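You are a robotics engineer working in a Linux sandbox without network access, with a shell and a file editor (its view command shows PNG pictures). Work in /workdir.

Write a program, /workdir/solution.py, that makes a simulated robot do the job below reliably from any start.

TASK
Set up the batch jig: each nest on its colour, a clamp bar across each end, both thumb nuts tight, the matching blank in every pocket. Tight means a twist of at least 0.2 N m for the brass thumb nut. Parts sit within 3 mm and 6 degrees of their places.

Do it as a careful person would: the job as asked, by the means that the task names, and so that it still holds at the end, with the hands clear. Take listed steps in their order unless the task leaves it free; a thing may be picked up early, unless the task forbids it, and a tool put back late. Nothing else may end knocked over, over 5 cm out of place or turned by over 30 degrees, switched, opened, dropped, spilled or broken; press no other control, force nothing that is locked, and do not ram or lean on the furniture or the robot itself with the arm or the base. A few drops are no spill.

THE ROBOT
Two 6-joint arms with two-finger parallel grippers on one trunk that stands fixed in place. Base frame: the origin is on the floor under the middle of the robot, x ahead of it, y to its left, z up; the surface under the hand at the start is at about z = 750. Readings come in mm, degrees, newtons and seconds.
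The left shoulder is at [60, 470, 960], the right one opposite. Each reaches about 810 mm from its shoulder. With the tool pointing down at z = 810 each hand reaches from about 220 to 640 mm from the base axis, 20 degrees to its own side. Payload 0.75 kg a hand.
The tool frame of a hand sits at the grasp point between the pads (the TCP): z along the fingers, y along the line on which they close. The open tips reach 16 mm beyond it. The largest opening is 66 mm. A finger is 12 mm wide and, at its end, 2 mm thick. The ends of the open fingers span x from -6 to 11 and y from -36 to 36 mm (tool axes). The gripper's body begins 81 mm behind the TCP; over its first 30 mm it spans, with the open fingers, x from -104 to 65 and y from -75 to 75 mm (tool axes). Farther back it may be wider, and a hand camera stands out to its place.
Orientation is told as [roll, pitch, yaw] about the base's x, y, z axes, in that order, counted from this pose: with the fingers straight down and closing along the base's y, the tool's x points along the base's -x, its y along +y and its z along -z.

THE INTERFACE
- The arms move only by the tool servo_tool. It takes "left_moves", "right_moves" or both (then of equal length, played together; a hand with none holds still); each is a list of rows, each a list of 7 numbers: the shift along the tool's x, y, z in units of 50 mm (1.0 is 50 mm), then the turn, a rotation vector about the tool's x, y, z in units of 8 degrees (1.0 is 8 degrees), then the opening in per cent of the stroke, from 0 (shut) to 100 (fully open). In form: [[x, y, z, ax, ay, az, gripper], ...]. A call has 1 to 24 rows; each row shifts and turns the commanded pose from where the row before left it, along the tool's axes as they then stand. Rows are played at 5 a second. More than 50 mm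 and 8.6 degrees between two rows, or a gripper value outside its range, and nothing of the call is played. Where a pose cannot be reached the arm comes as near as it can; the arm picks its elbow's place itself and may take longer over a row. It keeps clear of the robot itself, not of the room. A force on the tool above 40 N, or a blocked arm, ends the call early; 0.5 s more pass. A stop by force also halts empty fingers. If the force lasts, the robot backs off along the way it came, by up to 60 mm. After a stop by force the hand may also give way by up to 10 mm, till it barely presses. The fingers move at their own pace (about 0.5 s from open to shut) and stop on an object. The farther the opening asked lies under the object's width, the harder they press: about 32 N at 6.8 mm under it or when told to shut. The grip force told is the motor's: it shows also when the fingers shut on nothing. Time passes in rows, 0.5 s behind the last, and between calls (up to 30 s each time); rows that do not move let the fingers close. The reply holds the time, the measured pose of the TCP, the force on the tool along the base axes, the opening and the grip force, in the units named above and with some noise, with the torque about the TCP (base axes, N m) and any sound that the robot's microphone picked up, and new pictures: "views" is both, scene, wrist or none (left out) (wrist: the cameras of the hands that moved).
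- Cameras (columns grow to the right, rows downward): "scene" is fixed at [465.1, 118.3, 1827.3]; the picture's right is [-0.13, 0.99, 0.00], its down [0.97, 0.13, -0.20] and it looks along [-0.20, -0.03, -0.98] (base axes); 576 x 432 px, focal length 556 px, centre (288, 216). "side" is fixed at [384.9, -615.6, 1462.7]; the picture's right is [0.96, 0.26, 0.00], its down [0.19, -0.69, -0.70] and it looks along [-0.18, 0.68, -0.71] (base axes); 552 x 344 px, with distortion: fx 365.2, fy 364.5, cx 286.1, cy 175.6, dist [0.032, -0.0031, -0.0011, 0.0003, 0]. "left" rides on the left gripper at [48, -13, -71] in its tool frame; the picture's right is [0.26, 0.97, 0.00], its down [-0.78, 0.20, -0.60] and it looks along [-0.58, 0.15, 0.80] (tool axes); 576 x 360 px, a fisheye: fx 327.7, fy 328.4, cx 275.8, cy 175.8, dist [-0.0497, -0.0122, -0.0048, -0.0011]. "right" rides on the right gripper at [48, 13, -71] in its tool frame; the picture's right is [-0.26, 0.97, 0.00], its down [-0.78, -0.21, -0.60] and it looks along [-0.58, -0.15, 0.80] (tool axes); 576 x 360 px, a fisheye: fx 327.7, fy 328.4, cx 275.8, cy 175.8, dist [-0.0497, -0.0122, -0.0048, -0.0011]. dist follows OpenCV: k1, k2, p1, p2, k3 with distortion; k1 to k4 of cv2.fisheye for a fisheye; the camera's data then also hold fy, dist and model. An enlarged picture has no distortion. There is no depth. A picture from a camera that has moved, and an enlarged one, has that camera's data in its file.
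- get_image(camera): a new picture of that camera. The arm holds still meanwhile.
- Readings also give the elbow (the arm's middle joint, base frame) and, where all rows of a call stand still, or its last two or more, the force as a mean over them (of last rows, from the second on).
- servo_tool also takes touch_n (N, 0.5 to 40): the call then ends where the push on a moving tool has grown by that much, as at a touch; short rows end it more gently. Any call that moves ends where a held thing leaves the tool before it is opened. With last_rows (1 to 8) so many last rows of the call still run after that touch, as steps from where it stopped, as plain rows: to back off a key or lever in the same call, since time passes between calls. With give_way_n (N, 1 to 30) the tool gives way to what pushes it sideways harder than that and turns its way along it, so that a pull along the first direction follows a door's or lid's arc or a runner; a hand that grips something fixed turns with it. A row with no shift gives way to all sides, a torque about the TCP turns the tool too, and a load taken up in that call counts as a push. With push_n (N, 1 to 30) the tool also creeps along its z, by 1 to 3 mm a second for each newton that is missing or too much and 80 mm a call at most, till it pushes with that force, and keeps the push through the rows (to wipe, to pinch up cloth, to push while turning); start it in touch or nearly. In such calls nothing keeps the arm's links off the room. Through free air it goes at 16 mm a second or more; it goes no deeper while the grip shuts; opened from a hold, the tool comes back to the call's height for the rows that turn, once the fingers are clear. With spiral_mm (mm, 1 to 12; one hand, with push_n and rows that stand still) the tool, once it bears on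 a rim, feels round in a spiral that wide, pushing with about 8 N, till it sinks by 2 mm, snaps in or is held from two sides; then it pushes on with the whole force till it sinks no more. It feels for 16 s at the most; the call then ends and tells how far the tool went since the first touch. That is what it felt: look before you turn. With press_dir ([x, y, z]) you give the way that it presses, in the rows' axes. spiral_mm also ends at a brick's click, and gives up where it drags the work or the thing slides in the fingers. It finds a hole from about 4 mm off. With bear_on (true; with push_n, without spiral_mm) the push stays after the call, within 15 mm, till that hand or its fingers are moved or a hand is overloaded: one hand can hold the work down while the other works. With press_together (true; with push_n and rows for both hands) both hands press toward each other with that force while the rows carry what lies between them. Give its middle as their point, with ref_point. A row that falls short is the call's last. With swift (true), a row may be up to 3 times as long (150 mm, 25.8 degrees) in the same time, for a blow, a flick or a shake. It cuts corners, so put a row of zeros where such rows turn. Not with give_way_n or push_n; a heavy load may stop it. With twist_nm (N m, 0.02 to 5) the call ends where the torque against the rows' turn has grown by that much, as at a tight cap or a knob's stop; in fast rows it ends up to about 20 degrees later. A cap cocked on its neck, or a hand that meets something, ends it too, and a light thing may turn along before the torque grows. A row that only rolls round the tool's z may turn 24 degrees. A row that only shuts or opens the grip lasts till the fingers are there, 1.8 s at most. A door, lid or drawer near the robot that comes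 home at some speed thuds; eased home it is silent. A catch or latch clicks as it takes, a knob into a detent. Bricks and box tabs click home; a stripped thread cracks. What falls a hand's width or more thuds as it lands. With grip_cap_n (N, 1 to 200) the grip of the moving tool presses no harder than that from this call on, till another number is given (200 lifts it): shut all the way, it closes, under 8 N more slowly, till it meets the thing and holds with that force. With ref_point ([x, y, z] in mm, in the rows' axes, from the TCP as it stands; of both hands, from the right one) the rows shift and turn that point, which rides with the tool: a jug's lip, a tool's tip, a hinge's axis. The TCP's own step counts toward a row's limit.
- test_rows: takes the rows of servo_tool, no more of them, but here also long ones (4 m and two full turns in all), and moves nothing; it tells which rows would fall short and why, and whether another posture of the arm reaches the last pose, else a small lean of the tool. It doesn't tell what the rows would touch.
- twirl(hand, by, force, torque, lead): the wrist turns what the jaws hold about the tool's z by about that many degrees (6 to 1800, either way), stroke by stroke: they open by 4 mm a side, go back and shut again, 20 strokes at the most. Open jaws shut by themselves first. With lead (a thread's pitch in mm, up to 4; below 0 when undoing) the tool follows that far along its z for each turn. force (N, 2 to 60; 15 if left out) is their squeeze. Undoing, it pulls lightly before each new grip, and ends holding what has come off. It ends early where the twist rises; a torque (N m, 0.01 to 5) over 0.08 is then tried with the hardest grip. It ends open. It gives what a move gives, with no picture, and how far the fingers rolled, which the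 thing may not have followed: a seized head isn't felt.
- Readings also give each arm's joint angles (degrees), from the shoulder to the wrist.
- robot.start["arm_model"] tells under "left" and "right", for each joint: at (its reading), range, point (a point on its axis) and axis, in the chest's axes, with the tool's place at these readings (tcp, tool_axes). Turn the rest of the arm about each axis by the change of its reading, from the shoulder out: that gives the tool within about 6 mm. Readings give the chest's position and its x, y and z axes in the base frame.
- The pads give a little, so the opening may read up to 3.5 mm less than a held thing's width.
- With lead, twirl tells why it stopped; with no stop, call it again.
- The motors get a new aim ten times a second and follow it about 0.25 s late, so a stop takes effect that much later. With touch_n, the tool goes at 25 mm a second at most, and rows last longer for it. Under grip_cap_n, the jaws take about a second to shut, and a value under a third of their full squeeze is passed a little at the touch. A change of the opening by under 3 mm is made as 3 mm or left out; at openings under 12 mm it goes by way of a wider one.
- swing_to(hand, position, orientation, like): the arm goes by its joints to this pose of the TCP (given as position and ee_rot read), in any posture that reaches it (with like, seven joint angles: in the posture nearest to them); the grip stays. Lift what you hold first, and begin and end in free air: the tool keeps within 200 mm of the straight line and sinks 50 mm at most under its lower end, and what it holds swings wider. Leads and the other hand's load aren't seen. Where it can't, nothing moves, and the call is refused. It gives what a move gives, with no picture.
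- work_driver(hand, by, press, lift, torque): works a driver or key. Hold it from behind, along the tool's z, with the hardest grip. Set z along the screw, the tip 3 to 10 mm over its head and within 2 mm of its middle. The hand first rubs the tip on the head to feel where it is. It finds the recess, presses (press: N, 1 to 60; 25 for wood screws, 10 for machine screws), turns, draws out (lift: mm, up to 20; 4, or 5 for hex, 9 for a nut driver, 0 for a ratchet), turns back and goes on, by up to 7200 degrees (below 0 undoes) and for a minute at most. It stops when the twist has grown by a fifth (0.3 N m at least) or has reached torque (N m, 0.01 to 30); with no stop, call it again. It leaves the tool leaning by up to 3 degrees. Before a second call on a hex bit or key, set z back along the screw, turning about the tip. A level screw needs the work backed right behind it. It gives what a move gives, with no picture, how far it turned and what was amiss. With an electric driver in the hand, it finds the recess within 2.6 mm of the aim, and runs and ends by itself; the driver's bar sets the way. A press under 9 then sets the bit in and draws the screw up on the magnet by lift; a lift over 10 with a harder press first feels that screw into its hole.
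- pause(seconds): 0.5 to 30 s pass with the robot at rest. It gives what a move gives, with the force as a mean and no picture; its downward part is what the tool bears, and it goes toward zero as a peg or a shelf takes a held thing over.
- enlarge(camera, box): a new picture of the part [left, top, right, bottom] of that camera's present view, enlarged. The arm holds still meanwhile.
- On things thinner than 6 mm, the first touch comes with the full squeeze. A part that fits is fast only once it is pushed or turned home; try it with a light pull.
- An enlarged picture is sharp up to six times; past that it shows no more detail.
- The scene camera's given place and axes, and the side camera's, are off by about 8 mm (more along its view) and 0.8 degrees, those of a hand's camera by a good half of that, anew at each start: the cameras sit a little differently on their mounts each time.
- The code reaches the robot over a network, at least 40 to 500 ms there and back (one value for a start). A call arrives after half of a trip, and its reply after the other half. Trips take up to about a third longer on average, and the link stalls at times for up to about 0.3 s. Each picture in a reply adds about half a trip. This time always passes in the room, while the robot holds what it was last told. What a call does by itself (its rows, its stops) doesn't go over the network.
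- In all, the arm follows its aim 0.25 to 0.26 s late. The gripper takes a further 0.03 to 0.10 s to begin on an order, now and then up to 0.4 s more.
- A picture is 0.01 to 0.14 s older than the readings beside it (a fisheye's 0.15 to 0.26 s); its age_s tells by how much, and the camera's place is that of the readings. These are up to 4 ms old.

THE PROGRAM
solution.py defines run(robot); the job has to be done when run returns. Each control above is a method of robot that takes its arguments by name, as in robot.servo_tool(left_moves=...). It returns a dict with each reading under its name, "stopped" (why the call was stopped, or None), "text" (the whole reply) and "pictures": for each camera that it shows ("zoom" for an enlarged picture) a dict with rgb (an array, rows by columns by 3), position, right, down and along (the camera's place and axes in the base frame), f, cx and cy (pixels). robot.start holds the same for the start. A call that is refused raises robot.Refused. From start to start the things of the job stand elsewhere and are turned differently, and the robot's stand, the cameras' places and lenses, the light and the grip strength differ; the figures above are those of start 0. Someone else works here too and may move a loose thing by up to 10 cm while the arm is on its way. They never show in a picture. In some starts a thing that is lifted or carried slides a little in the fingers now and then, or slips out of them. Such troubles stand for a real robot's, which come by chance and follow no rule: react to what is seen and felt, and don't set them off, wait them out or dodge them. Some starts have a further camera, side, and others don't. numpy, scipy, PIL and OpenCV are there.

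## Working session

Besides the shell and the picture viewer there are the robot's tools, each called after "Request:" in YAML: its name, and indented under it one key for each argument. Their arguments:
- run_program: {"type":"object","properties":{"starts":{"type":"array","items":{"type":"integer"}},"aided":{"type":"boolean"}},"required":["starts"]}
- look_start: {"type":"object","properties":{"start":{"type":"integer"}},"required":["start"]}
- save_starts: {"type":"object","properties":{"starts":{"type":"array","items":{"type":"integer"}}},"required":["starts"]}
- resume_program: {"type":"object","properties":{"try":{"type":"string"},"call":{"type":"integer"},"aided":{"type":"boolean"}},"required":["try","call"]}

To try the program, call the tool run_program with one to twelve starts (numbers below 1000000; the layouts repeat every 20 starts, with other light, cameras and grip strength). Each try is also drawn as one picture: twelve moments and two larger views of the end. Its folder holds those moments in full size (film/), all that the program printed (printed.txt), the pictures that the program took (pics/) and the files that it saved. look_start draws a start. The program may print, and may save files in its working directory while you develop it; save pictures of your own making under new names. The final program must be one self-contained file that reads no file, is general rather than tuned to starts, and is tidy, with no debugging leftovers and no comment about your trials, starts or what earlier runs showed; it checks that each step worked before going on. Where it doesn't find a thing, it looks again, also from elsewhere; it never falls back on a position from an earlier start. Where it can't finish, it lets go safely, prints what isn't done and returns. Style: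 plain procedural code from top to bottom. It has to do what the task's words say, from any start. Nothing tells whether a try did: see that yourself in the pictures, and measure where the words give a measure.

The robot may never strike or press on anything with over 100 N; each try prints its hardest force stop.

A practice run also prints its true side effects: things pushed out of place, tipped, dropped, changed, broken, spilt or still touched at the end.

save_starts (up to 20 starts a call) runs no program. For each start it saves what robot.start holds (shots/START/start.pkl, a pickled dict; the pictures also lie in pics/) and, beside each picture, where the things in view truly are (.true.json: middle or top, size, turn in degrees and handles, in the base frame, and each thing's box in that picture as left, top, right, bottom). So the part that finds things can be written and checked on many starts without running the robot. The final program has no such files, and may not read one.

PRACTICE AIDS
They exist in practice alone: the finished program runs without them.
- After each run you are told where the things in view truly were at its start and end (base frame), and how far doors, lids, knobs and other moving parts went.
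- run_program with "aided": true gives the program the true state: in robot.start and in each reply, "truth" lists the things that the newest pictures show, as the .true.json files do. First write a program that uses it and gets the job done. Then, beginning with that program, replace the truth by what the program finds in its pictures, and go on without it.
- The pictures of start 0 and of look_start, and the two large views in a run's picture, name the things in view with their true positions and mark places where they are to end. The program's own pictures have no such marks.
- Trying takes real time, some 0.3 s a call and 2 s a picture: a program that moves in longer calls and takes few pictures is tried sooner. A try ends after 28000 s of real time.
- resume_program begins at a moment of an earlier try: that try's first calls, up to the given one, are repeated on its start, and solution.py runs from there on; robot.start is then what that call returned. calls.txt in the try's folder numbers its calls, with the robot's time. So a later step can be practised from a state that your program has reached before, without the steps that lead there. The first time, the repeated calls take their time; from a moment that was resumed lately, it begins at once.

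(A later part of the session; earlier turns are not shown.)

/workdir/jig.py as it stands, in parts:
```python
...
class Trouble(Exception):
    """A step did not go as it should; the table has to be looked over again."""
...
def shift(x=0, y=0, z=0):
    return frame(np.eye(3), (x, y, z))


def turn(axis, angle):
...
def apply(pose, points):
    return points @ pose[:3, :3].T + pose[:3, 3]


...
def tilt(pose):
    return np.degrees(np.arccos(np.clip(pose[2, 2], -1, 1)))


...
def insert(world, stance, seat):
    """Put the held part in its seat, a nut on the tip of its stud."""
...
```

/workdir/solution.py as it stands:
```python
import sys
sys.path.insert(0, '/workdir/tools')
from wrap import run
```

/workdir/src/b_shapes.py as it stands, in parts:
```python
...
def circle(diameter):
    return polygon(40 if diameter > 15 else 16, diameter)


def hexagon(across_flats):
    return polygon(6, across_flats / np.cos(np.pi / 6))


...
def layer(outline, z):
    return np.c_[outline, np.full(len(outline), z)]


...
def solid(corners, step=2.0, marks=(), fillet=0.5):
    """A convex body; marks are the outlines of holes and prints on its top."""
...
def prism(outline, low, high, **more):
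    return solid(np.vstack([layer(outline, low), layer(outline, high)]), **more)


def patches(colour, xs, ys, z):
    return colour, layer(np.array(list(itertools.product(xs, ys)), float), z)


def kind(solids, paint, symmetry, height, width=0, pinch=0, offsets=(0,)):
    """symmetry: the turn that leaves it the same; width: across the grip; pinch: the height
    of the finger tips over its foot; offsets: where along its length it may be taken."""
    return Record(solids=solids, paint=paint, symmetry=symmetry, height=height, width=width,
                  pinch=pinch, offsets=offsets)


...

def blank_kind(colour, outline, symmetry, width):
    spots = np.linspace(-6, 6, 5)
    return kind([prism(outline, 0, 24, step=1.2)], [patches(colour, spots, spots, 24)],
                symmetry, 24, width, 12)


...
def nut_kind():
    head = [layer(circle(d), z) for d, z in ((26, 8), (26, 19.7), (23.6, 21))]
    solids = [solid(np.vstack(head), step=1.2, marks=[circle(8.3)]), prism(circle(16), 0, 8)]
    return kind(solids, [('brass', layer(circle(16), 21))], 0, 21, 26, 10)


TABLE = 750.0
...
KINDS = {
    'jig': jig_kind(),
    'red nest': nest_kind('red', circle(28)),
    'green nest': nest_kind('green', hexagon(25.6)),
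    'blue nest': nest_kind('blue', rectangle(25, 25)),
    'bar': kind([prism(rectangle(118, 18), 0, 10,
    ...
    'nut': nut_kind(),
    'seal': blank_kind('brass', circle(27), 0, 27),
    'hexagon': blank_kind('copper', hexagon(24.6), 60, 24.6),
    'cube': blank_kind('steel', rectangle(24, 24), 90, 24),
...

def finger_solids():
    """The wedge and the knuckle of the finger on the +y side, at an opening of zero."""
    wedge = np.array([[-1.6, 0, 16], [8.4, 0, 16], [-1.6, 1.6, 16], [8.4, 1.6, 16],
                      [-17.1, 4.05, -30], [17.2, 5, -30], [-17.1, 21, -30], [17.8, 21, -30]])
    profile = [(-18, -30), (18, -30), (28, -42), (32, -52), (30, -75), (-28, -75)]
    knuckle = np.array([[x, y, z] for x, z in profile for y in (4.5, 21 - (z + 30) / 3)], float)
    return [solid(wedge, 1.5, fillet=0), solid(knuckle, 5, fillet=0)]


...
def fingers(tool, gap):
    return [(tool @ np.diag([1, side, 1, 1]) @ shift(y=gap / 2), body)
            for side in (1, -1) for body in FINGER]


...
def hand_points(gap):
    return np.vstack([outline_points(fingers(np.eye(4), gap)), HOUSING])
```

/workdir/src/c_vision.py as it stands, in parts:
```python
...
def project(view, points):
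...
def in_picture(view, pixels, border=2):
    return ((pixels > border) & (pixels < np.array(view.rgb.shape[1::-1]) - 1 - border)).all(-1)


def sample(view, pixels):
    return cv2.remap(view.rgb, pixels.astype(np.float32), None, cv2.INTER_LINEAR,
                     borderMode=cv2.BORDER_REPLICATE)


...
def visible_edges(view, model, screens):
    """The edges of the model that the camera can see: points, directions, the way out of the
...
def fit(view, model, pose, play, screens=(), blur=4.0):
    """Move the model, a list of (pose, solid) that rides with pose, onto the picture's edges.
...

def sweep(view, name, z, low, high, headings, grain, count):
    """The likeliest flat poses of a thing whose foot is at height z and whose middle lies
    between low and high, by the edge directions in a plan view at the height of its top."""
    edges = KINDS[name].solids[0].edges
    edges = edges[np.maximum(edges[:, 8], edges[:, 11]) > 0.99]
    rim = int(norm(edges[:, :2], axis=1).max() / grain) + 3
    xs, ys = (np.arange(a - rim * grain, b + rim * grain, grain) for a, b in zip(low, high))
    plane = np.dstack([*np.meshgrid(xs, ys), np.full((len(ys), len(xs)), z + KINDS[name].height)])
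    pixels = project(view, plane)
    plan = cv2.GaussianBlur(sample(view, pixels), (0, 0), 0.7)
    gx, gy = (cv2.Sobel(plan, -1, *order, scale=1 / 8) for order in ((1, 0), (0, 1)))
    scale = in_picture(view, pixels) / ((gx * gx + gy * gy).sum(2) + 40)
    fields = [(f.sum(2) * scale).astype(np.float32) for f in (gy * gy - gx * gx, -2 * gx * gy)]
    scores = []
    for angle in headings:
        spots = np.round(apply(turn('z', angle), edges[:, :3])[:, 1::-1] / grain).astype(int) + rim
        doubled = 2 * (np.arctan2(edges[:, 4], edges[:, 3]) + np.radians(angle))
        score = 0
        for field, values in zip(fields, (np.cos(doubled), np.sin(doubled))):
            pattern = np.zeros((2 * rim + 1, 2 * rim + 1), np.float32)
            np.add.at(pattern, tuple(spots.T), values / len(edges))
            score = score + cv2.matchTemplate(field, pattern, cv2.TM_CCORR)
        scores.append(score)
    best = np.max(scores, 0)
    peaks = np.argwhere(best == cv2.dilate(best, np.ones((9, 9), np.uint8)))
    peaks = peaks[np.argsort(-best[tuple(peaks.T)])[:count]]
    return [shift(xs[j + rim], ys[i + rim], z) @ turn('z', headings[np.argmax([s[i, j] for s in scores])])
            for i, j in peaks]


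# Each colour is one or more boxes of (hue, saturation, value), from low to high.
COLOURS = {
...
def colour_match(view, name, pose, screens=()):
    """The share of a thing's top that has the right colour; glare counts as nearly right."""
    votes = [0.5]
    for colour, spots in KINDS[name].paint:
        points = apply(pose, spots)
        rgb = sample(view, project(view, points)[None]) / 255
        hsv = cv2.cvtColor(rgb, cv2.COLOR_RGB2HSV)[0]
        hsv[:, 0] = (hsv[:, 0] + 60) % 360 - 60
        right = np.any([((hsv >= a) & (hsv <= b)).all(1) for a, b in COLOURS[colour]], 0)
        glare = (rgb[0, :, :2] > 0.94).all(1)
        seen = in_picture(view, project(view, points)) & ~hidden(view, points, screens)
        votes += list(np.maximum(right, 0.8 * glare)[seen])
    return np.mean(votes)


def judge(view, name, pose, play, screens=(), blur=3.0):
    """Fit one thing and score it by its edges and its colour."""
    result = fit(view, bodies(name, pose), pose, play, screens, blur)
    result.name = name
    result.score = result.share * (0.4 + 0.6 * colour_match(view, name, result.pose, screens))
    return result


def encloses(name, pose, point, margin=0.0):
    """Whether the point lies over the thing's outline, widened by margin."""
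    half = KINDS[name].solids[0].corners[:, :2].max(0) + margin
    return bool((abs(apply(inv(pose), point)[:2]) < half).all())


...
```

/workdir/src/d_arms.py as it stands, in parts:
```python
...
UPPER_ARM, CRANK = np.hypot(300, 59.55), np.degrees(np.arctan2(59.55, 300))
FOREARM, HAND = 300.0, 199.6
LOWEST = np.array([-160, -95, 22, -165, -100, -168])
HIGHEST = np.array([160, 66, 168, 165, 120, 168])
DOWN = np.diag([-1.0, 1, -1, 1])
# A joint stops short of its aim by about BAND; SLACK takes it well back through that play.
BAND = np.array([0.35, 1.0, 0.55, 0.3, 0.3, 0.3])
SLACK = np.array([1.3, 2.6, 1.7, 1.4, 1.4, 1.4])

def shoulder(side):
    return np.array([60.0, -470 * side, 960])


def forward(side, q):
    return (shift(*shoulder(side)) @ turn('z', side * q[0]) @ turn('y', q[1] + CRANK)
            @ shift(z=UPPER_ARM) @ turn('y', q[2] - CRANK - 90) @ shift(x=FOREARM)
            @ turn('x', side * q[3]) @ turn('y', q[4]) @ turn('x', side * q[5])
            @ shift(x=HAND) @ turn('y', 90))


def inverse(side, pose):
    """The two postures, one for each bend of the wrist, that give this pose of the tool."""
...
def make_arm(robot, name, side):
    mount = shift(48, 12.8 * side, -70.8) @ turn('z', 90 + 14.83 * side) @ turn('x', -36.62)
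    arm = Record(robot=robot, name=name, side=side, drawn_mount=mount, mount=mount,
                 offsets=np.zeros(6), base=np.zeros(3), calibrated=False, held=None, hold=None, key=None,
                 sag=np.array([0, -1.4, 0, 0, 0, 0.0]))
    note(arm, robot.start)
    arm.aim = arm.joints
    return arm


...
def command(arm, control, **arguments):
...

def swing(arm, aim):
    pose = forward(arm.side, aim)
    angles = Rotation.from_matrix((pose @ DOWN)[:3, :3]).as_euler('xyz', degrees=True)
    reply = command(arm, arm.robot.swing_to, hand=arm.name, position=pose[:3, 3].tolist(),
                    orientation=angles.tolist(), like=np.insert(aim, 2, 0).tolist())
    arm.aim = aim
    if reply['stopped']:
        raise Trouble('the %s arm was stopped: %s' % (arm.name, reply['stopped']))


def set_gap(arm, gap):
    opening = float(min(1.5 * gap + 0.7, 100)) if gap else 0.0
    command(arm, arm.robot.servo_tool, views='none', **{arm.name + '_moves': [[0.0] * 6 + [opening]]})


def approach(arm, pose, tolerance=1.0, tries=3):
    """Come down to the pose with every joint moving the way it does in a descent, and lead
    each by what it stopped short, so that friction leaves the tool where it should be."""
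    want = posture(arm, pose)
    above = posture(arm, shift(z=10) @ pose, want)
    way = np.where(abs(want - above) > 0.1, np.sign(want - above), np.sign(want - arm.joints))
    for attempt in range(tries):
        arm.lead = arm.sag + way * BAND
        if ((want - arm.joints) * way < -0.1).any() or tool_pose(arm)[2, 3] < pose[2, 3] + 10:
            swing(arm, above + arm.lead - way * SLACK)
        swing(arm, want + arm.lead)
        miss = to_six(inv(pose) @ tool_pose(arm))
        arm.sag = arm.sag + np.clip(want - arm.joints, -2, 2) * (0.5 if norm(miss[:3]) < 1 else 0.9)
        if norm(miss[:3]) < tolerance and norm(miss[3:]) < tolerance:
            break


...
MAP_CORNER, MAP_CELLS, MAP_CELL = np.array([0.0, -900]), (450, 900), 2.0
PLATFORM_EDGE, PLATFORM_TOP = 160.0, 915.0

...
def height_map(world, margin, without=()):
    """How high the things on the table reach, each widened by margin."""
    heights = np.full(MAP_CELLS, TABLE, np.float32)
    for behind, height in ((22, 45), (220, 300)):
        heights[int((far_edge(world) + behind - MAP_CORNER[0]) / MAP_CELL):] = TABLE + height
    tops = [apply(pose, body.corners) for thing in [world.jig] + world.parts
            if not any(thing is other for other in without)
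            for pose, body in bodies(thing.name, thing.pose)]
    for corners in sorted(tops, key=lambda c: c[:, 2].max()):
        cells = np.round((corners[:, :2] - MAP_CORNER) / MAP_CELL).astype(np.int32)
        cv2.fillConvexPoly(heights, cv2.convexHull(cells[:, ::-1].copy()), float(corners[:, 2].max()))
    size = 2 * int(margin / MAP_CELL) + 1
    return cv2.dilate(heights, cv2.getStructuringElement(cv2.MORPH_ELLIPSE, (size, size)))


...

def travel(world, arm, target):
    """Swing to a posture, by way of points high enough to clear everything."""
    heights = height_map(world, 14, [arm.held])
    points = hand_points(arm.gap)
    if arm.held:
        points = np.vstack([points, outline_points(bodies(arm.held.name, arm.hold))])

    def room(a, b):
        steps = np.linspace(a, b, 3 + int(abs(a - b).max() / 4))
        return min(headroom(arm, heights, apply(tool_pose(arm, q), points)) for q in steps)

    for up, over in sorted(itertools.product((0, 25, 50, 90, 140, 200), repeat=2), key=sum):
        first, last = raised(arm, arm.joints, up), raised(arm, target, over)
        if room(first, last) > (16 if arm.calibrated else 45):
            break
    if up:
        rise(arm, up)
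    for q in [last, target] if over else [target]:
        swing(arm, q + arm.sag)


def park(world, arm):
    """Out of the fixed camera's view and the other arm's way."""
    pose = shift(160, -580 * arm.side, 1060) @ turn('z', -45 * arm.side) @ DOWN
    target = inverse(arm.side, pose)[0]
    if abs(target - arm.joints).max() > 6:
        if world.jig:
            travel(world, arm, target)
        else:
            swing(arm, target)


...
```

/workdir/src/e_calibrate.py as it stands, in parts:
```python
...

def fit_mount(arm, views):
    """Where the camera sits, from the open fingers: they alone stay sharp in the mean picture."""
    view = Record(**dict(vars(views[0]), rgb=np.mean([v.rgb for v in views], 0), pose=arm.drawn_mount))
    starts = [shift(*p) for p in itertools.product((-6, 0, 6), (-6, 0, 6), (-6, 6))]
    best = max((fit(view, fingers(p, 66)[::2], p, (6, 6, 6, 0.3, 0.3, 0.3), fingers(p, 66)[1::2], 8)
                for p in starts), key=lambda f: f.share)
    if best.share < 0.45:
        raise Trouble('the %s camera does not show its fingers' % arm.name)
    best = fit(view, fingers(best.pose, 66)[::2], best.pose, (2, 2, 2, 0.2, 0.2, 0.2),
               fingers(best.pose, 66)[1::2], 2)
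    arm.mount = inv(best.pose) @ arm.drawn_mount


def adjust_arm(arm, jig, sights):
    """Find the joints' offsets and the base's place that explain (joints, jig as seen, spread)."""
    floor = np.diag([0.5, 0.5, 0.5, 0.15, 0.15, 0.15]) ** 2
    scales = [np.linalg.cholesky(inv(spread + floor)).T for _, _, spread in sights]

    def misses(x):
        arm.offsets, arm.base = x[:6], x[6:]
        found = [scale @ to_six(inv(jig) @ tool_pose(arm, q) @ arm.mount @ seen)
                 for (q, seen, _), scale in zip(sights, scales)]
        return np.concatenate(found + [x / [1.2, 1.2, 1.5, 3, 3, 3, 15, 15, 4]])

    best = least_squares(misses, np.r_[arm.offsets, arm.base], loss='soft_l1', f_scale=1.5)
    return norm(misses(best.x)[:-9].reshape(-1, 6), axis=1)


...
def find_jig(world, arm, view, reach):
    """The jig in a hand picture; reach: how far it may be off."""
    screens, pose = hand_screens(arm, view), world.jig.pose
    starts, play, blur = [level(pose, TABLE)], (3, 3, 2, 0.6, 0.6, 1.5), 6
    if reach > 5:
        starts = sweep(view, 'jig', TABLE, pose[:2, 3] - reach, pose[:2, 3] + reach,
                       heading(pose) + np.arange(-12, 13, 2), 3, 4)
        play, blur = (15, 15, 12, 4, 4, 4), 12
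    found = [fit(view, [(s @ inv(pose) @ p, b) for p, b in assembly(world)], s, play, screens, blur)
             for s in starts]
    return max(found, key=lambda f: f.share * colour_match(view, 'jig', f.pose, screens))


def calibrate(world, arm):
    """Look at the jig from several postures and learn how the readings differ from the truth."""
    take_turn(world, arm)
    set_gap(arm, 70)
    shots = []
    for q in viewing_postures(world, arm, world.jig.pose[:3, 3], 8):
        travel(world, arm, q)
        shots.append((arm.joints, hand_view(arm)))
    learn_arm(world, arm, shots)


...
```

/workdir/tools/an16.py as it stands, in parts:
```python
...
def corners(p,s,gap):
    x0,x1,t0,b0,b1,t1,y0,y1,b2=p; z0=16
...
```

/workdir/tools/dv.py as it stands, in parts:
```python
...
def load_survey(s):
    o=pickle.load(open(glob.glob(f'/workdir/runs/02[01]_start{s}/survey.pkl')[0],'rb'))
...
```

```bash
cd /workdir; grep -l "twist_nm\|twirl" runs/*/solution.py dev/* 2>/dev/null; grep -l "spiral_mm" runs/*/solution.py dev/* 2>/dev/null; for r in 013 014 015 016 017 018; do echo "== $r"; head -c 2500 runs/${r}_start7/printed.txt | cut -c1-220 | tail -14; done
```

```text
runs/010_start7/solution.py
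runs/011_start7/solution.py
runs/016_start7/solution.py
dev/e13.py
dev/e7.py
dev/e8.py
runs/010_start7/solution.py
runs/012_start7/solution.py
dev/e7.py
dev/e9.py
== 013
== 014
rows mean [-4.25 -0.   -6.98 -0.55  0.65  0.1 ] std [0.46 0.54 1.6  0.17 0.12 0.05] down [ 0.36 -0.1   0.47] [0.64 0.67 1.39]
rowsbig mean [-4.35  0.18 -6.25 -0.57  0.56 -0.05] std [1.   1.19 1.11 0.09 0.1  0.13] down [ 0.06 -0.23 -0.61] [0.5  0.53 1.36]
slow mean [-4.73 -0.88 -7.9  -0.79  0.64  0.14] std [0.49 0.82 1.77 0.36 0.23 0.11] down [0.54 0.46 1.3 ] [0.53 0.86 1.68]
swing mean [-3.93  0.31 -5.78 -0.61  0.63 -0.02] std [0.32 0.18 0.47 0.19 0.07 0.15] down [ 0.33 -0.19 -0.37] [0.23 0.38 0.99]
[ 47.27  49.7   52.98  11.03  66.58 -46.18]
rows mean [-4.42  0.48 -6.28 -0.52  0.62  0.11] std [0.57 0.71 0.66 0.1  0.14 0.09] down [ 0.31 -0.37 -0.37] [0.57 0.51 0.96]
rowsbig mean [-4.25 -0.84 -7.12 -0.73  0.69  0.12] std [1.62 1.17 1.84 0.2  0.19 0.12] down [ 0.09 -0.57 -1.06] [0.63 0.55 1.62]
slow mean [-4.2  -0.53 -7.14 -0.59  0.64  0.27] std [0.79 0.52 1.17 0.14 0.14 0.07] down [ 0.41 -0.36 -0.46] [0.52 0.3  1.4 ]
swing mean [-4.12  0.08 -6.49 -0.63  0.66  0.13] std [0.26 0.55 0.44 0.14 0.06 0.09] down [ 0.67 -0.27 -0.06] [0.47 0.53 0.33]
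[45.   28.6  92.58  0.   58.82 65.  ]
rows mean [-3.33  1.28 -3.09 -0.26  0.62  0.04] std [0.41 0.83 0.55 0.06 0.18 0.18] down [ 0.03 -0.31 -0.17] [0.52 0.63 0.81]
rowsbig mean [-3.91  0.31 -3.33 -0.33  0.41  0.01] std [0.86 0.54 0.77 0.08 0.17 0.13] down [ 0.27 -0.19 -0.26] [0.46 0.51 0.85]
slow mean [-3.75  0.6  -3.21 -0.29  0.56  0.05] std [0.54 0.31 1.13 0.12 0.12 0.13] down [ 0.13 -0.27 -0.3 ] [0.49 0.28 0.67]
swing mean [-3.34  0.98 -3.01 -0.31  0.53 -0.02] std [0.22 0.28 0.28 0.12 0.08 0.13] down [ 0.16  0.04 -0.11] [0.25 0.37 0.34]
== 015
grip t307.0 [ 312.8 -259.8  774.9] cmd-read [6.1 4.  3.5] F [-2.1, -1.9, 0.2] gap 24.6 29.2
([312.0, -263.0, 833.0], -170.0, 2)
sync took 2.0 moved [ 2.2  1.6  1.6  0.2 -0.2  0.1] cmd-read [ 6.1  5.   9.2  1.2 -1.3  0.1]
approach 2 [-0.5 -0.3 -0.2  0.1 -0.2 -0. ]
([442.0, -43.0, 809.0], -170.0, 1)
approach 0 [-0.2  0.2 -0.3 -0.   0.   0. ]
([440.0, -44.0, 806.0], -170.0, 1)
approach 0 [-0.1  0.4  0.5 -0.   0.1 -0.1]
down t326.9 [437.7 -45.6 816.1] cmd-read [4.3 0.7 7.4] F [-1.7, -0.7, 1.4] gap 24.3 29.2
([440.0, -44.0, 802.0], -163.0, 0)
down t328.3 [437.7 -45.5 816. ] cmd-read [4.3 0.6 4.5] F [-2.9, -2.3, 6.2] gap 24.3 29.0
([440.0, -44.0, 802.0], -163.0, 0)
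down t330.1 [437.8 -45.4 816. ] cmd-read [4.2 0.5 1.5] F [-4.1, -3.3, 9.1] gap 24.3 29.0
([440.0, -44.0, 802.0], -163.0, 0)
== 016
back t365.9 [436.43 -49.32 811.82] cmd-read [ 4.45  4.22 14.96] F [-2.1, -2.0, -0.2] gap 39.3 0.1
turned t372.5 [438.41 -47.41 812.53] cmd-read [ 2.45  2.32 14.16] F [0.1, 0.2, 0.3] gap 24.9 12.9
    1068.1000000000001 [0.1, -0.03, 0.06] [ 48.3  53.3  51.8   1.7  73.5 158.8] ([440.0, -44.0, 798.0], -156.0, 0) [([440.0, 40.0, 771.0], -90.0, 0)]
back t377.9 [436.09 -50.54 806.74] cmd-read [ 4.75  5.42 20.06] F [1.0, 1.5, -0.6] gap 39.9 0.1
turned t384.8 [438.69 -45.8  810.96] cmd-read [ 2.15  0.72 15.66] F [3.9, 4.7, -4.4] gap 24.6 13.1
    1388.0 [0.17, -0.06, 0.02] [ 48.4  53.2  52.2   1.6  72.6 159.5] ([440.0, -44.0, 797.0], -127.0, 0) [([440.0, 40.0, 771.0], -90.0, 0)]
back t390.1 [435.01 -50.64 807.67] cmd-read [ 5.85  5.52 19.16] F [-1.6, -0.8, -0.4] gap 39.6 0.0
turned t396.9 [438.39 -47.1  811.39] cmd-read [ 2.45  2.02 15.26] F [4.4, 7.1, 0.6] gap 24.9 13.8
    1706.9 [0.01, 0.12, 0.07] [ 48.4  53.1  52.3   1.7  72.7 159.2] ([440.0, -44.0, 796.0], -97.0, 0) [([440.0, 40.0, 771.0], -90.0, 0)]
back t402.2 [437.14 -49.72 812.23] cmd-read [ 3.75  4.62 14.56] F [-1.3, -1.1, -0.7] gap 39.6 0.1
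turned t408.8 [438.29 -47.1  811.6 ] cmd-read [ 2.55  2.02 15.06] F [2.4, 3.4, 0.2] gap 24.9 14.0
    2026.3000000000002 [0.16, 0.03, 0.05] [ 48.3  53.2  52.1   1.7  73.1 159.4] ([440.0, -44.0, 795.0], -67.0, 0) [([440.0, 40.0, 771.0], -90.0, 0)]
back t415.1 [437.39 -49.62 809.  ] cmd-read [ 3.45  4.52 15.23] F [-1.1, -2.5, 0.3] gap 39.9 0.1
STOP  stopped in r
== 017
    [-0.24, 0.17, 0.06] -73.0 0.83 [439.17 -45.41 806.66] 24.9 -153.0 ([440.0, 40.0, 771.0], -90.0) []
    [-0.15, 0.15, 0.16] -68.8 0.63 [439.26 -45.41 806.55] 24.9 -157.0 ([440.0, 40.0, 771.0], -90.0) []
    [0.13, -0.1, 0.17] -65.1 0.93 [439.06 -45.6  806.64] 24.9 -161.0 ([440.0, 40.0, 771.0], -90.0) []
    [-0.1, 0.16, 0.24] -61.3 1.13 [439.26 -45.4  806.54] 24.9 -164.0 ([440.0, 40.0, 771.0], -90.0) []
    [-0.09, 0.07, 0.3] -57.1 0.93 [439.27 -45.4  806.55] 24.9 -168.0 ([440.0, 40.0, 771.0], -90.0) []
    [0.11, -0.07, 0.27] -52.9 0.73 [439.17 -46.41 806.58] 25.2 -169.0 ([440.0, 40.0, 771.0], -90.0) []
    [-0.11, 0.02, 0.22] -48.8 0.63 [439.26 -46.   806.35] 24.9 -169.0 ([440.0, 40.0, 771.0], -90.0) []
    [-0.09, 0.04, 0.17] -44.8 0.63 [439.16 -45.8  805.94] 24.9 -169.0 ([440.0, 40.0, 771.0], -90.0) []
    [-0.01, 0.02, 0.2] -41.0 0.83 [438.96 -46.5  806.07] 24.3 -169.0 ([440.0, 40.0, 771.0], -90.0) []
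    [-0.01, 0.05, 0.33] -37.2 1.03 [438.97 -46.5  806.07] 24.3 -169.0 ([440.0, 40.0, 771.0], -90.0) []
    [-0.1, 0.02, 0.37] -33.5 1.33 [439.06 -46.3  805.96] 24.3 -171.0 ([440.0, 40.0, 771.0], -90.0) []
    [-0.04, 0.01, 0.38] -29.4 1.23 [438.86 -46.7  805.97] 24.3 -174.0 ([440.0, 40.0, 771.0], -90.0) []
    [0.03, 0.04, 0.35] -25.4 1.23 [438.76 -47.   805.98] 24.6 -175.0 ([440.0, 40.0, 771.0], -90.0) []
    [0.07, -0.01, 0.37] -21.1 0.93 [438.47 -47.51 805.71] 24.6 -176.0 ([440.0, 40.0, 771.0], -90.0) 
== 018
[ 39.7  49.7  89.6 156.1  50.7 -74.1]
[ 39.7  49.7  89.6 156.1  50.7  15.9]
[  39.7   49.7   89.6  156.1   50.7 -164.1]
```

```bash
cd /workdir; tail -c 1500 runs/016_start7/printed.txt | cut -c1-260; cat dev/e13.py | head -50; cat runs/017_start7/printed.txt | cut -c1-150 | tail -22; echo; cat runs/012_start7/printed.txt | cut -c1-330 | head -40
```

```text
ack t415.1 [437.39 -49.62 809.  ] cmd-read [ 3.45  4.52 15.23] F [-1.1, -2.5, 0.3] gap 39.9 0.1
STOP  stopped in row 12 (right hand): the held thing left the tool
turned t422.8 [423.08 -34.68 808.53] cmd-read [ 17.95 -10.48  15.53] F [0.8, 2.0, -0.8] gap 0.0 22.7
    2281.7000000000003 [0.0, 0.05, -0.01] [50.1 53.2 52.7  2.3 72.3 95.4] ([440.0, -44.0, 794.0], -168.0, 0) [([440.0, 40.0, 771.0], -90.0, 0)]
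    [-0.05, -0.04, 0.06] 96.5 96.81 ([440.0, -44.0, 794.0], -168.0, 0) [([440.0, 40.0, 771.0], -90.0, 0)] []
    [0.04, -0.05, 0.08] 97.6 98.31 ([440.0, -44.0, 794.0], -168.0, 0) [([440.0, 40.0, 771.0], -90.0, 0)] []
    [-0.05, -0.06, 0.04] 99.1 99.81 ([440.0, -44.0, 794.0], -168.0, 0) [([440.0, 40.0, 771.0], -90.0, 0)] []
    [0.07, -0.01, 0.03] 101.2 101.31 ([440.0, -44.0, 794.0], -168.0, 0) [([440.0, 40.0, 771.0], -90.0, 0)] []
    [0.04, -0.06, 0.05] 102.3 102.81 ([440.0, -44.0, 794.0], -168.0, 0) [([440.0, 40.0, 771.0], -90.0, 0)] []
    [0.03, -0.06, 0.09] 103.7 104.31 ([440.0, -44.0, 794.0], -168.0, 0) [([440.0, 40.0, 771.0], -90.0, 0)] []
    [0.02, 0.03, 0.03] 105.4 105.81 ([440.0, -44.0, 794.0], -168.0, 0) [([440.0, 40.0, 771.0], -90.0, 0)] []
    [0.05, 0.01, 0.01] 106.9 107.31 ([440.0, -44.0, 794.0], -168.0, 0) [([440.0, 40.0, 771.0], -90.0, 0)] []
    [0.01, -0.01, 0.05] 108.1 108.81 ([440.0, -44.0, 794.0], -168.0, 0) [([440.0, 40.0, 771.0], -90.0, 0)] []
    [0.04, 0.0, 0.03] 109.8 110.31 ([440.0, -44.0, 794.0], -168.0, 0) [([440.0, 40.0, 771.0], -90.0, 0)] []
def roll(e,h,a,g,step=24,**k):
    n=int(np.ceil(abs(a)/step)); M=e.cmd[h]; q=joints(e.r,h)[5]
    e.play(h,[M@T(rz(a*(i+1)/n)) for i in range(n)],g,**k)
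    if e.r['stopped']: e.cmd[h]=M@T(rz((joints(e.r,h)[5]-q)*SG[h]))
def run(robot):
    e=Exp2(robot); h='right'; np.set_printoptions(precision=2)
    try:
        e.g[h]=0; A=pose(e.r,h); swing(e,h,ik(h,A)+[-.2,-.5,-.2,0,0,0]); e.say(h,'synced'); turned=0; z0=A[2,3]
        for k in range(12):
            q=joints(e.r,h)[5]; roll(e,h,160-q,0,twist_nm=.15,grip_cap_n=15); st=e.r['stopped']; turned+=joints(e.r,h)[5]-q
            e.say(h,'turned'); r=e.pic(h,'turn'); print('   ',turned,e.r[h+'_moment'],joints(e.r,h),near(r,'nut',(440,-44)),truth(r,'plate'))
            if st: break
            e.grip(h,60); 
            dz=pose(e.r,h)[2,3]-(z0-turned/360*1.25)
            if abs(dz)>1: down_by(e,h,dz)
            roll(e,h,-320,60,twist_nm=.2); e.say(h,'back'); e.pic(h,'back')
            if e.r['stopped']: return
            e.grip(h,0)
        for k in range(10):
            roll(e,h,1.5,0,grip_cap_n=200); r=e.pic(h,'turn'); print('   ',e.r[h+'_moment'],joints(e.r,h)[5],'%.2f'%ik(h,e.cmd[h])[5],near(r,'nut',(440,-44)),truth(r,'plate'),txt(e.r))
    finally: e.save()
    [-0.24, 0.13, 0.05] -96.8 0.63 [439.17 -45.4  806.75] 24.9 -129.0 ([440.0, 40.0, 771.0], -90.0) []
    [0.17, -0.09, 0.06] -92.8 0.63 [439.06 -45.6  806.75] 24.9 -133.0 ([440.0, 40.0, 771.0], -90.0) []
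    [0.11, -0.07, 0.04] -88.5 0.33 [438.97 -45.6  806.76] 24.9 -137.0 ([440.0, 40.0, 771.0], -90.0) []
    [-0.22, 0.12, 0.05] -84.8 0.63 [439.16 -45.4  806.65] 24.9 -141.0 ([440.0, 40.0, 771.0], -90.0) []
    [0.12, -0.13, 0.08] -80.7 0.53 [439.07 -45.61 806.66] 24.9 -145.0 ([440.0, 40.0, 771.0], -90.0) []
    [-0.22, 0.14, 0.06] -77.1 0.93 [439.17 -45.41 806.66] 24.9 -149.0 ([440.0, 40.0, 771.0], -90.0) []
    [-0.24, 0.17, 0.06] -73.0 0.83 [439.17 -45.41 806.66] 24.9 -153.0 ([440.0, 40.0, 771.0], -90.0) []
    [-0.15, 0.15, 0.16] -68.8 0.63 [439.26 -45.41 806.55] 24.9 -157.0 ([440.0, 40.0, 771.0], -90.0) []
    [0.13, -0.1, 0.17] -65.1 0.93 [439.06 -45.6  806.64] 24.9 -161.0 ([440.0, 40.0, 771.0], -90.0) []
    [-0.1, 0.16, 0.24] -61.3 1.13 [439.26 -45.4  806.54] 24.9 -164.0 ([440.0, 40.0, 771.0], -90.0) []
    [-0.09, 0.07, 0.3] -57.1 0.93 [439.27 -45.4  806.55] 24.9 -168.0 ([440.0, 40.0, 771.0], -90.0) []
    [0.11, -0.07, 0.27] -52.9 0.73 [439.17 -46.41 806.58] 25.2 -169.0 ([440.0, 40.0, 771.0], -90.0) []
    [-0.11, 0.02, 0.22] -48.8 0.63 [439.26 -46.   806.35] 24.9 -169.0 ([440.0, 40.0, 771.0], -90.0) []
    [-0.09, 0.04, 0.17] -44.8 0.63 [439.16 -45.8  805.94] 24.9 -169.0 ([440.0, 40.0, 771.0], -90.0) []
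    [-0.01, 0.02, 0.2] -41.0 0.83 [438.96 -46.5  806.07] 24.3 -169.0 ([440.0, 40.0, 771.0], -90.0) []
    [-0.01, 0.05, 0.33] -37.2 1.03 [438.97 -46.5  806.07] 24.3 -169.0 ([440.0, 40.0, 771.0], -90.0) []
    [-0.1, 0.02, 0.37] -33.5 1.33 [439.06 -46.3  805.96] 24.3 -171.0 ([440.0, 40.0, 771.0], -90.0) []
    [-0.04, 0.01, 0.38] -29.4 1.23 [438.86 -46.7  805.97] 24.3 -174.0 ([440.0, 40.0, 771.0], -90.0) []
    [0.03, 0.04, 0.35] -25.4 1.23 [438.76 -47.   805.98] 24.6 -175.0 ([440.0, 40.0, 771.0], -90.0) []
    [0.07, -0.01, 0.37] -21.1 0.93 [438.47 -47.51 805.71] 24.6 -176.0 ([440.0, 40.0, 771.0], -90.0) []
    [-0.02, -0.04, 0.09] -16.9 0.73 [437.77 -48.42 806.04] 24.6 -176.0 ([440.0, 40.0, 771.0], -90.0) []
    [0.05, 0.1, 0.22] -13.0 0.83 [437.38 -48.72 805.97] 24.3 -176.0 ([440.0, 40.0, 771.0], -90.0) []

sync took 1.0 moved [-0.9 -0.9 -5.9 -0.4  0.4  0. ] cmd-read [ 0.9  0.9  5.9  0.4 -0.4 -0. ]
down t159.8 [ 374.  -217.5  779.5] cmd-read [2.5 0.7 3.5] F [0.0, 2.0, 1.2] gap 49.2 0.1
grip t161.5 [ 373.9 -218.   779.1] cmd-read [2.6 1.2 3.9] F [-0.1, 0.8, 4.9] gap 22.8 29.0
([374.0, -220.0, 831.0], 43.0, 2)
sync took 2.1 moved [ 0.4  0.8  0.8  0.1 -0.1  0. ] cmd-read [ 7.2  5.6 13.3  1.5 -1.7  0. ]
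  align ([435.0, 2.0, 786.0], 90.0, 1) [ 5. -9.  6.] 0.0
  align ([441.0, -12.0, 786.0], 90.0, 1) [-1.  5.  6.] 0.0
  align ([441.0, -7.0, 794.0], 90.0, 1) [-1.  0. -2.] 0.0
  align ([440.0, -8.0, 791.0], 90.0, 1) [0. 1. 1.] 0.0
lowered t179.9 [439.1 -13.8 798.9] cmd-read [3.8 2.8 7.3] F [0.9, 1.1, 0.2] gap 22.8 28.9
([440.0, -8.0, 782.0], 90.0, 1)
lowered t182.5 [438.7 -14.2 793.6] cmd-read [4.1 3.2 6.6] F [-2.9, -2.7, 3.7] gap 22.8 28.8
([439.0, -8.0, 776.0], 90.0, 1)
released ([439.0, -8.0, 776.0], 90.0, 0)
left ([439.0, -8.0, 776.0], 90.0, 0)
sync took 1.4 moved [ 0.3  0.1  1.1  0.1 -0.   0. ] cmd-read [ 5.4  5.1 27.5  2.2 -2.2 -0.2]
down t196.5 [ 391.8 -125.2  779.8] cmd-read [ 3.1 -0.3  4.1] F [0.3, 0.6, 0.8] gap 49.8 0.1
grip t198.7 [ 392.  -125.7  779.3] cmd-read [2.9 0.2 4.6] F [-0.4, 0.3, 7.0] gap 26.4 28.5
([388.0, -132.0, 824.0], 21.0, 2)
sync took 1.9 moved [ 0.4  0.3  0.7  0.1 -0.1 -0. ] cmd-read [ 7.2  5.7 21.8  1.8 -1.9 -0.1]
  align ([388.0, -5.0, 786.0], 42.0, 1) [ 7. -2.  6.] 0
  align ([399.0, -10.0, 787.0], 42.0, 1) [-4.  3.  5.] 0
  align ([395.0, -5.0, 791.0], 42.0, 1) [ 0. -2.  1.] 0
  align ([388.0, -9.0, 786.0], 42.0, 2) [7. 2. 6.] 0
lowered t216.7 [389.5  -7.5 803.3] cmd-read [ 8.6 -0.6  4.8] F [-3.0, -1.6, 6.9] gap 26.4 28.9
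([390.0, -8.0, 786.0], 42.0, 1)
lowered t219.2 [390.8  -5.9 803.1] cmd-read [ 7.2 -2.2 -1. ] F [-1.6, 0.1, 12.7] gap 26.4 29.0
([391.0, -6.0, 786.0], 42.0, 1)
STOP  stopped in row 3 (right hand): it sank and bears again, or is held from two sides
['the right tool went since the first touch: [2.9, -1.0, -4.3]', 'stopped in row 3 (right hand): it sank and bears again, or is held from two sides; the commanded pose is now the measured one']
spiral t228.4 [393.6  -7.2 799.3] cmd-read [ 4.4 -0.8  2.8] F [-3.6, -5.9, -1.8] gap 26.4 29.1
([394.0, -7.0, 782.0], 42.0, 0) [([440.0, 40.0, 771.0], -90.0, 0)]
sync took 1.5 moved [ 0.  -0.1 -0.3 -0.1  0.   0. ] cmd-read [ 0.   0.1  6.3  0.1 -0.  -0. ]
released ([394.0, -7.0, 781.0], 42.0, 0)
left ([394.0, -7.0, 781.0], 42.0, 0)
sync took 1.5 moved [ 0.2  0.3  0.5  0.1 -0.1  0. ] cmd-read [ 3.   5.6 24.6  2.5 -1.6 -0.2]
down t243.0 [327.7 -69.3 779.5] cmd-read [2.1 2.7 3.3] F [1.1, 0.3, 1.2] gap 49.2 0.2
grip t244.6 [328.1 -68.7 779. ] cmd-read [1.7 2.2 3.8] F [1.5, -0.3, 4.3] gap 24.3 29.3
([326.0, -69.0, 822.0], -150.0, 2)
sync took 2.0 moved [-0.2 -0.1  0.7  0.   0.1  0. ] cmd-read [ 6.2  7.4 22.1  2.4 -1.8 -0.3]
```

```bash
cd /workdir; cp -r src dev/src_026; python - <<'E'
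import re
def sub(path, old, new, count=1):
    s=open(path).read()
    assert old in s, (path, old)
    open(path,'w').write(s.replace(old,new,count))
b='src/b_shapes.py'
sub(b,'''def kind(solids, paint, symmetry, height, width=0, pinch=0, offsets=(0,)):
    """symmetry: the turn that leaves it the same; width: across the grip; pinch: the height
    of the finger tips over its foot; offsets: where along its length it may be taken."""
    return Record(solids=solids, paint=paint, symmetry=symmetry, height=height, width=width,
                  pinch=pinch, offsets=offsets)
''','''def kind(solids, paint, symmetry, height, width=0, pinch=0, offsets=(0,), fallen=()):
    """symmetry: the turn that leaves it the same; width: across the grip; pinch: the height
    of the finger tips over its foot; offsets: where along its length it may be taken;
    fallen: the other ways in which it can lie."""
    return Record(solids=solids, paint=paint, symmetry=symmetry, height=height, width=width,
                  pinch=pinch, offsets=offsets, rests=[np.eye(4), *fallen])


def on_side(width, middle):
    return shift(z=width / 2) @ turn('y', 90) @ shift(z=-middle)
''')
sub(b,'''def blank_kind(colour, outline, symmetry, width):
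    spots = np.linspace(-6, 6, 5)
    return kind([prism(outline, 0, 24, step=1.2)], [patches(colour, spots, spots, 24)],
                symmetry, 24, width, 12)
''','''def blank_kind(colour, outline, symmetry, width, fallen=()):
    spots = np.linspace(-6, 6, 5)
    return kind([prism(outline, 0, 24, step=1.2)], [patches(colour, spots, spots, 24)],
                symmetry, 24, width, 12, fallen=fallen)
''')
sub(b,'''    head = [layer(circle(d), z) for d, z in ((26, 8), (26, 19.7), (23.6, 21))]
    solids = [solid(np.vstack(head), step=1.2, marks=[circle(8.3)]), prism(circle(16), 0, 8)]
    return kind(solids, [('brass', layer(circle(16), 21))], 0, 21, 26, 10)
''','''    head = [layer(circle(d), z) for d, z in ((26.3, 9), (26.3, 19.5), (24.1, 21))]
    solids = [solid(np.vstack(head), 1.2, [circle(8.85)], fillet=0), prism(circle(16), 0, 9)]
    return kind(solids, [('brass', layer(circle(14), 21))], 0, 21, 26, 10,
                fallen=[on_side(26, 15), shift(z=21) @ turn('y', 180)])
''')
sub(b,"'seal': blank_kind('brass', circle(27), 0, 27),","'seal': blank_kind('brass', circle(27), 0, 27, [on_side(27, 12)]),")
sub(b,"'hexagon': blank_kind('copper', hexagon(24.6), 60, 24.6),","'hexagon': blank_kind('copper', hexagon(24.6), 60, 24.6, [on_side(24.6, 12) @ turn('z', 30)]),")
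sub(b,'''def finger_solids():''','''def middle(name, pose):
    return apply(pose, np.array([0, 0, KINDS[name].height / 2]))


def finger_solids():''')

c='src/c_vision.py'
s=open(c).read()
i=s.index('def sweep('); j=s.index('# Each colour is one')
s=s[:i]+'''def edge_field(rgb):
    """How clear an edge each pixel lies on, times the cosine and sine of twice its direction."""
    gx, gy = (cv2.Sobel(rgb, -1, *order, scale=1 / 8) for order in ((1, 0), (0, 1)))
    strength = (gx * gx + gy * gy).sum(2) + 40
    return np.dstack([f.sum(2) / strength for f in (gy * gy - gx * gx, -2 * gx * gy)])


def sweep(view, name, rest, low, high, headings, grain, count):
    """The likeliest poses of a thing that lies as at rest, but turned and with its middle
    between low and high, by the edge directions in a plan view at the height of its outline."""
    edges = KINDS[name].solids[0].edges
    ups = np.c_[edges[:, 6:9] @ rest[2, :3], edges[:, 9:] @ rest[2, :3]]
    sharp = (edges[:, 6:9] * edges[:, 9:]).sum(1) < 0.9
    edges = edges[(ups.max(1) > 0.05) & (sharp | (ups.min(1) < 0.05))]
    points, ways = apply(rest, edges[:, :3]), edges[:, 3:6] @ rest[:3, :3].T
    rim = int(norm(points[:, :2], axis=1).max() / grain) + 3
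    xs, ys = (np.arange(a - rim * grain, b + rim * grain, grain) for a, b in zip(low, high))
    pixels = project(view, np.dstack([*np.meshgrid(xs, ys), np.full((len(ys), len(xs)), points[:, 2].mean())]))
    field = edge_field(cv2.GaussianBlur(sample(view, pixels), (0, 0), 0.7))
    field[~in_picture(view, pixels)] = 0
    scores = []
    for angle in headings:
        spots = np.round(apply(turn('z', angle), points)[:, 1::-1] / grain).astype(int) + rim
        doubled = 2 * (np.arctan2(ways[:, 1], ways[:, 0]) + np.radians(angle))
        pattern = np.zeros((2 * rim + 1, 2 * rim + 1, 2), np.float32)
        np.add.at(pattern, tuple(spots.T), np.c_[np.cos(doubled), np.sin(doubled)])
        scores.append(cv2.matchTemplate(field, pattern, cv2.TM_CCORR))
    best, angles = np.max(scores, 0), np.asarray(headings)[np.argmax(scores, 0)]
    peaks = np.argwhere(best == cv2.dilate(best, np.ones((9, 9), np.uint8)))
    peaks = peaks[np.argsort(-best[tuple(peaks.T)])[:count]]
    return [shift(xs[j + rim], ys[i + rim]) @ turn('z', angles[i, j]) @ rest for i, j in peaks]


'''+s[j:]
s=s.replace('''    votes = [0.5]
    for colour''','''    votes = [0.5]
    if tilt(pose) > 45:
        pose = shift(*middle(name, pose)) @ shift(z=-KINDS[name].height / 2)
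    for colour''')
s=s.replace('''    result.name = name
''','''    result.name, result.seat = name, None
''')
i=s.index('def encloses(')
s=s[:i]+'''def encloses(thing, point, margin=0.0):
    """Whether the point lies in the box round a thing, widened by margin."""
    shape = KINDS[thing.name]
    half = np.r_[shape.solids[0].corners[:, :2].max(0), shape.height / 2]
    return bool((abs(apply(inv(thing.pose), point) - [0, 0, half[2]]) < half + margin + [0, 0, 3]).all())


def sightings(view, name, low, high, count, screens=(), taken=(), rest=shift(z=TABLE),
              play=(5, 5, 0.5, 0.2, 0.2, 5)):
    """Places between low and high where the picture may show such a thing, best first."""
    long, lying = KINDS[name].symmetry >= 180, 45 < tilt(rest) < 135
    headings = np.arange(0, 180 if long or lying else KINDS[name].symmetry or 1, 2.5 if long else 10)
    poses = sweep(view, name, rest, low, high, headings, 2 if long else 1, 4 * count)
    poses = [p for p in poses if not any(encloses(t, middle(name, p)) for t in taken)][:count]
    if name == 'jig' or name == 'nut' and lying:
        poses += [p @ inv(rest) @ turn('z', 180) @ rest for p in poses]
    return sorted((judge(view, name, p, play, screens) for p in poses), key=lambda f: -f.score)


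def choose(found, wanted, least):
    """The best sightings that do not overlap, as many of each name as are wanted."""
    chosen = []
    for f in sorted(found, key=lambda f: -f.score):
        room = wanted.count(f.name) > [c.name for c in chosen].count(f.name)
        if room and f.score > least and not any(
                encloses(a, middle(b.name, b.pose), 5) for c in chosen for a, b in ((c, f), (f, c))):
            chosen.append(f)
    return chosen


'''
open(c,'w').write(s)

d='src/d_arms.py'
sub(d,'''LOWEST = np.array([-160, -95, 22, -165, -100, -168])
HIGHEST = np.array([160, 66, 168, 165, 120, 168])''','''LOWEST = np.array([-160, -95, 16, -170, -102, -172])
HIGHEST = np.array([160, 68.5, 168, 170, 122, 172])''')
sub(d,"BAND = np.array([0.35, 1.0, 0.55, 0.3, 0.3, 0.3])","BAND = np.array([0.25, 0.7, 0.42, 0.13, 0.1, 0.3])")
sub(d,"SLACK = np.array([1.3, 2.6, 1.7, 1.4, 1.4, 1.4])","SLACK = np.array([1.0, 2.2, 1.5, 1.0, 1.0, 1.3])")
sub(d,"sag=np.array([0, -1.4, 0, 0, 0, 0.0]))","sag=np.array([0, -1.1, -0.4, 0, 0, 0]))")
sub(d,'''    reply = command(arm, arm.robot.swing_to, hand=arm.name, position=pose[:3, 3].tolist(),
                    orientation=angles.tolist(), like=np.insert(aim, 2, 0).tolist())
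    arm.aim = aim
    if reply['stopped']:
        raise Trouble('the %s arm was stopped: %s' % (arm.name, reply['stopped']))


def set_gap(arm, gap):
    opening = float(min(1.5 * gap + 0.7, 100)) if gap else 0.0
    command(arm, arm.robot.servo_tool, views='none', **{arm.name + '_moves': [[0.0] * 6 + [opening]]})
''','''    try:
        reply = command(arm, arm.robot.swing_to, hand=arm.name, position=pose[:3, 3].tolist(),
                        orientation=angles.tolist(), like=np.insert(aim, 2, 0).tolist())
    except Trouble:
        if abs(aim - arm.joints).max() < 40:
            raise
        swing(arm, (aim + arm.joints + arm.sag) / 2)
        return swing(arm, aim)
    arm.aim = aim
    if reply['stopped']:
        raise Trouble('the %s arm was stopped: %s' % (arm.name, reply['stopped']))


def play_rows(arm, rows, **options):
    """Gives the reason for which the rows were stopped, if they were."""
    return command(arm, arm.robot.servo_tool, views='none', **options, **{arm.name + '_moves': rows})['stopped']


def set_gap(arm, gap):
    play_rows(arm, [[0.0] * 6 + [float(min(1.5 * gap + 0.7, 100)) if gap else 0.0]])
''')
sub(d,'''def swing(arm, aim):
''','''def swing(arm, aim):
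    """Move by the joints; a long way that is refused is gone in halves."""
''')
sub(d,"(0.5 if norm(miss[:3]) < 1 else 0.9)","(0.35 if norm(miss[:3]) < 1.2 else 0.8)")
sub(d,"PLATFORM_EDGE, PLATFORM_TOP = 160.0, 915.0","PLATFORM_EDGE, PLATFORM_TOP = 170.0, 915.0")
sub(d,'''    """How high the things on the table reach, each widened by margin."""''','''    """How high the things on the table reach, each widened by margin. Whatever may stand
    behind the job's things and well to their sides is counted as walls."""''')
sub(d,'''    tops = [apply''','''    ys = MAP_CORNER[1] + MAP_CELL * np.arange(MAP_CELLS[1])
    heights[:, (ys < world.bounds[0][1] - 200) | (ys > world.bounds[1][1] + 200)] = TABLE + 200
    tops = [apply''')
sub(d,'''def travel(world, arm, target):''','''def travel(world, arm, target, clearance=16):''')
sub(d,"if room(first, last) > (16 if arm.calibrated else 45):","if room(first, last) > clearance:")
sub(d,'''    pose = shift(160, -580 * arm.side, 1060) @ turn('z', -45 * arm.side) @ DOWN''','''    pose = shift(180, -540 * arm.side, 1060) @ turn('z', -30 * arm.side) @ DOWN''')
sub(d,"            travel(world, arm, target)\n","            travel(world, arm, target, 45)\n")

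e='src/e_calibrate.py'
s=open(e).read()
i=s.index('def fit_mount('); j=s.index('def adjust_arm(')
s=s[:i]+'''def fit_mount(arm, views):
    """Where the camera sits, from the open fingers: their edges alone are in all the pictures."""
    view = Record(**dict(vars(views[0]), rgb=np.mean([v.rgb for v in views], 0), pose=arm.drawn_mount))
    model = fingers(np.eye(4), 66)
    points, ways = np.hsplit(np.array([np.r_[p, w] for p, w, _, _ in zip(
        *visible_edges(view, model[::2], model[1::2])) if p[2] > -28]), 2)
    along = project(view, points + 0.05 * ways) - project(view, points)
    doubled = 2 * np.arctan2(along[:, 1], along[:, 0])
    field = cv2.GaussianBlur(np.mean([edge_field(v.rgb) for v in views], 0), (0, 0), 2)
    shifts = np.mgrid[-14:15, -14:15, -22:23:2].reshape(3, -1).T @ arm.drawn_mount[:3, :3].T
    edges = sample(Record(rgb=field), project(view, shifts[:, None] + points))
    pose = shift(*shifts[np.argmax((edges * np.c_[np.cos(doubled), np.sin(doubled)]).sum((1, 2)))])
    for blur in (3, 2):
        model = fingers(pose, 66)
        seen = fit(view, model[::2], pose, (2, 2, 2, 0.2, 0.2, 0.2), model[1::2], blur)
        pose = seen.pose
    if seen.share < 0.45:
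        raise Trouble('the %s camera does not show its fingers' % arm.name)
    arm.mount = inv(pose) @ arm.drawn_mount


'''+s[j:]
s=s.replace("starts = sweep(view, 'jig', TABLE, pose","starts = sweep(view, 'jig', shift(z=TABLE), pose")
s=s.replace('''        travel(world, arm, q)
        shots''','''        travel(world, arm, q, 45)
        shots''')
open(e,'w').write(s)
E
cat > tools/an35.py <<'E'
from dv import *
# which park poses stay out of the fixed camera's view of the job
def arm_points(side,q):
    P=apply(forward(side,q),hand_points(66)); s=shift(*shoulder(side))@turn('z',side*q[0])@turn('y',q[1]+CRANK)
    el=s@shift(z=UPPER_ARM); wr=forward(side,q)[:3,3]-HAND*forward(side,q)[:3,2]
    line=np.vstack([np.linspace(shoulder(side),el[:3,3],8),np.linspace(el[:3,3],wr,8)])
    return np.vstack([P]+[line+d for d in np.vstack([np.eye(3),-np.eye(3)])*45])
D=[]
for s in range(100,120):
    o,v,T=load_survey(s); D.append((v.pose[:3,3],[p for n,p in T if n=='jig'][0][:2,3]))
print(np.array([d[0] for d in D]).min(0),np.array([d[0] for d in D]).max(0))
for x,y,yaw in ((160,580,45),(180,540,30),(200,500,15)):
    out=[]
    for side in (1,-1):
        q=inverse(side,shift(x,-y*side,1060)@turn('z',-yaw*side)@DOWN)[0]; P=arm_points(side,q); worst=[]
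        for cam,jig in D:
            G=cam+(P-cam)*((cam[2]-TABLE)/(cam[2]-P[:,2]))[:,None]
            lo=jig+[-170,-560]; hi=jig+[100,390]
            worst.append(np.maximum(lo-G[:,:2],G[:,:2]-hi).max(1).min())
        out.append(np.sort(worst)[:4].round())
    print(x,y,q.round(),out)
E
cd tools; python an35.py
```

```text
[ -68.9 -164.3 1766.9] [ 797.5  193.6 2160.2]
160 580 [-48. -40. 124.  -0.  96.  -3.] [array([ 71., 106., 123., 141.]), array([ 38.,  50.,  75., 112.])]
180 540 [-30. -42. 125.  -0.  97.  -0.] [array([ 71., 106., 129., 141.]), array([38., 50., 75., 85.])]
200 500 [-12. -42. 125.   0.  97.   3.] [array([ 71., 106., 115., 129.]), array([28., 38., 47., 56.])]
```

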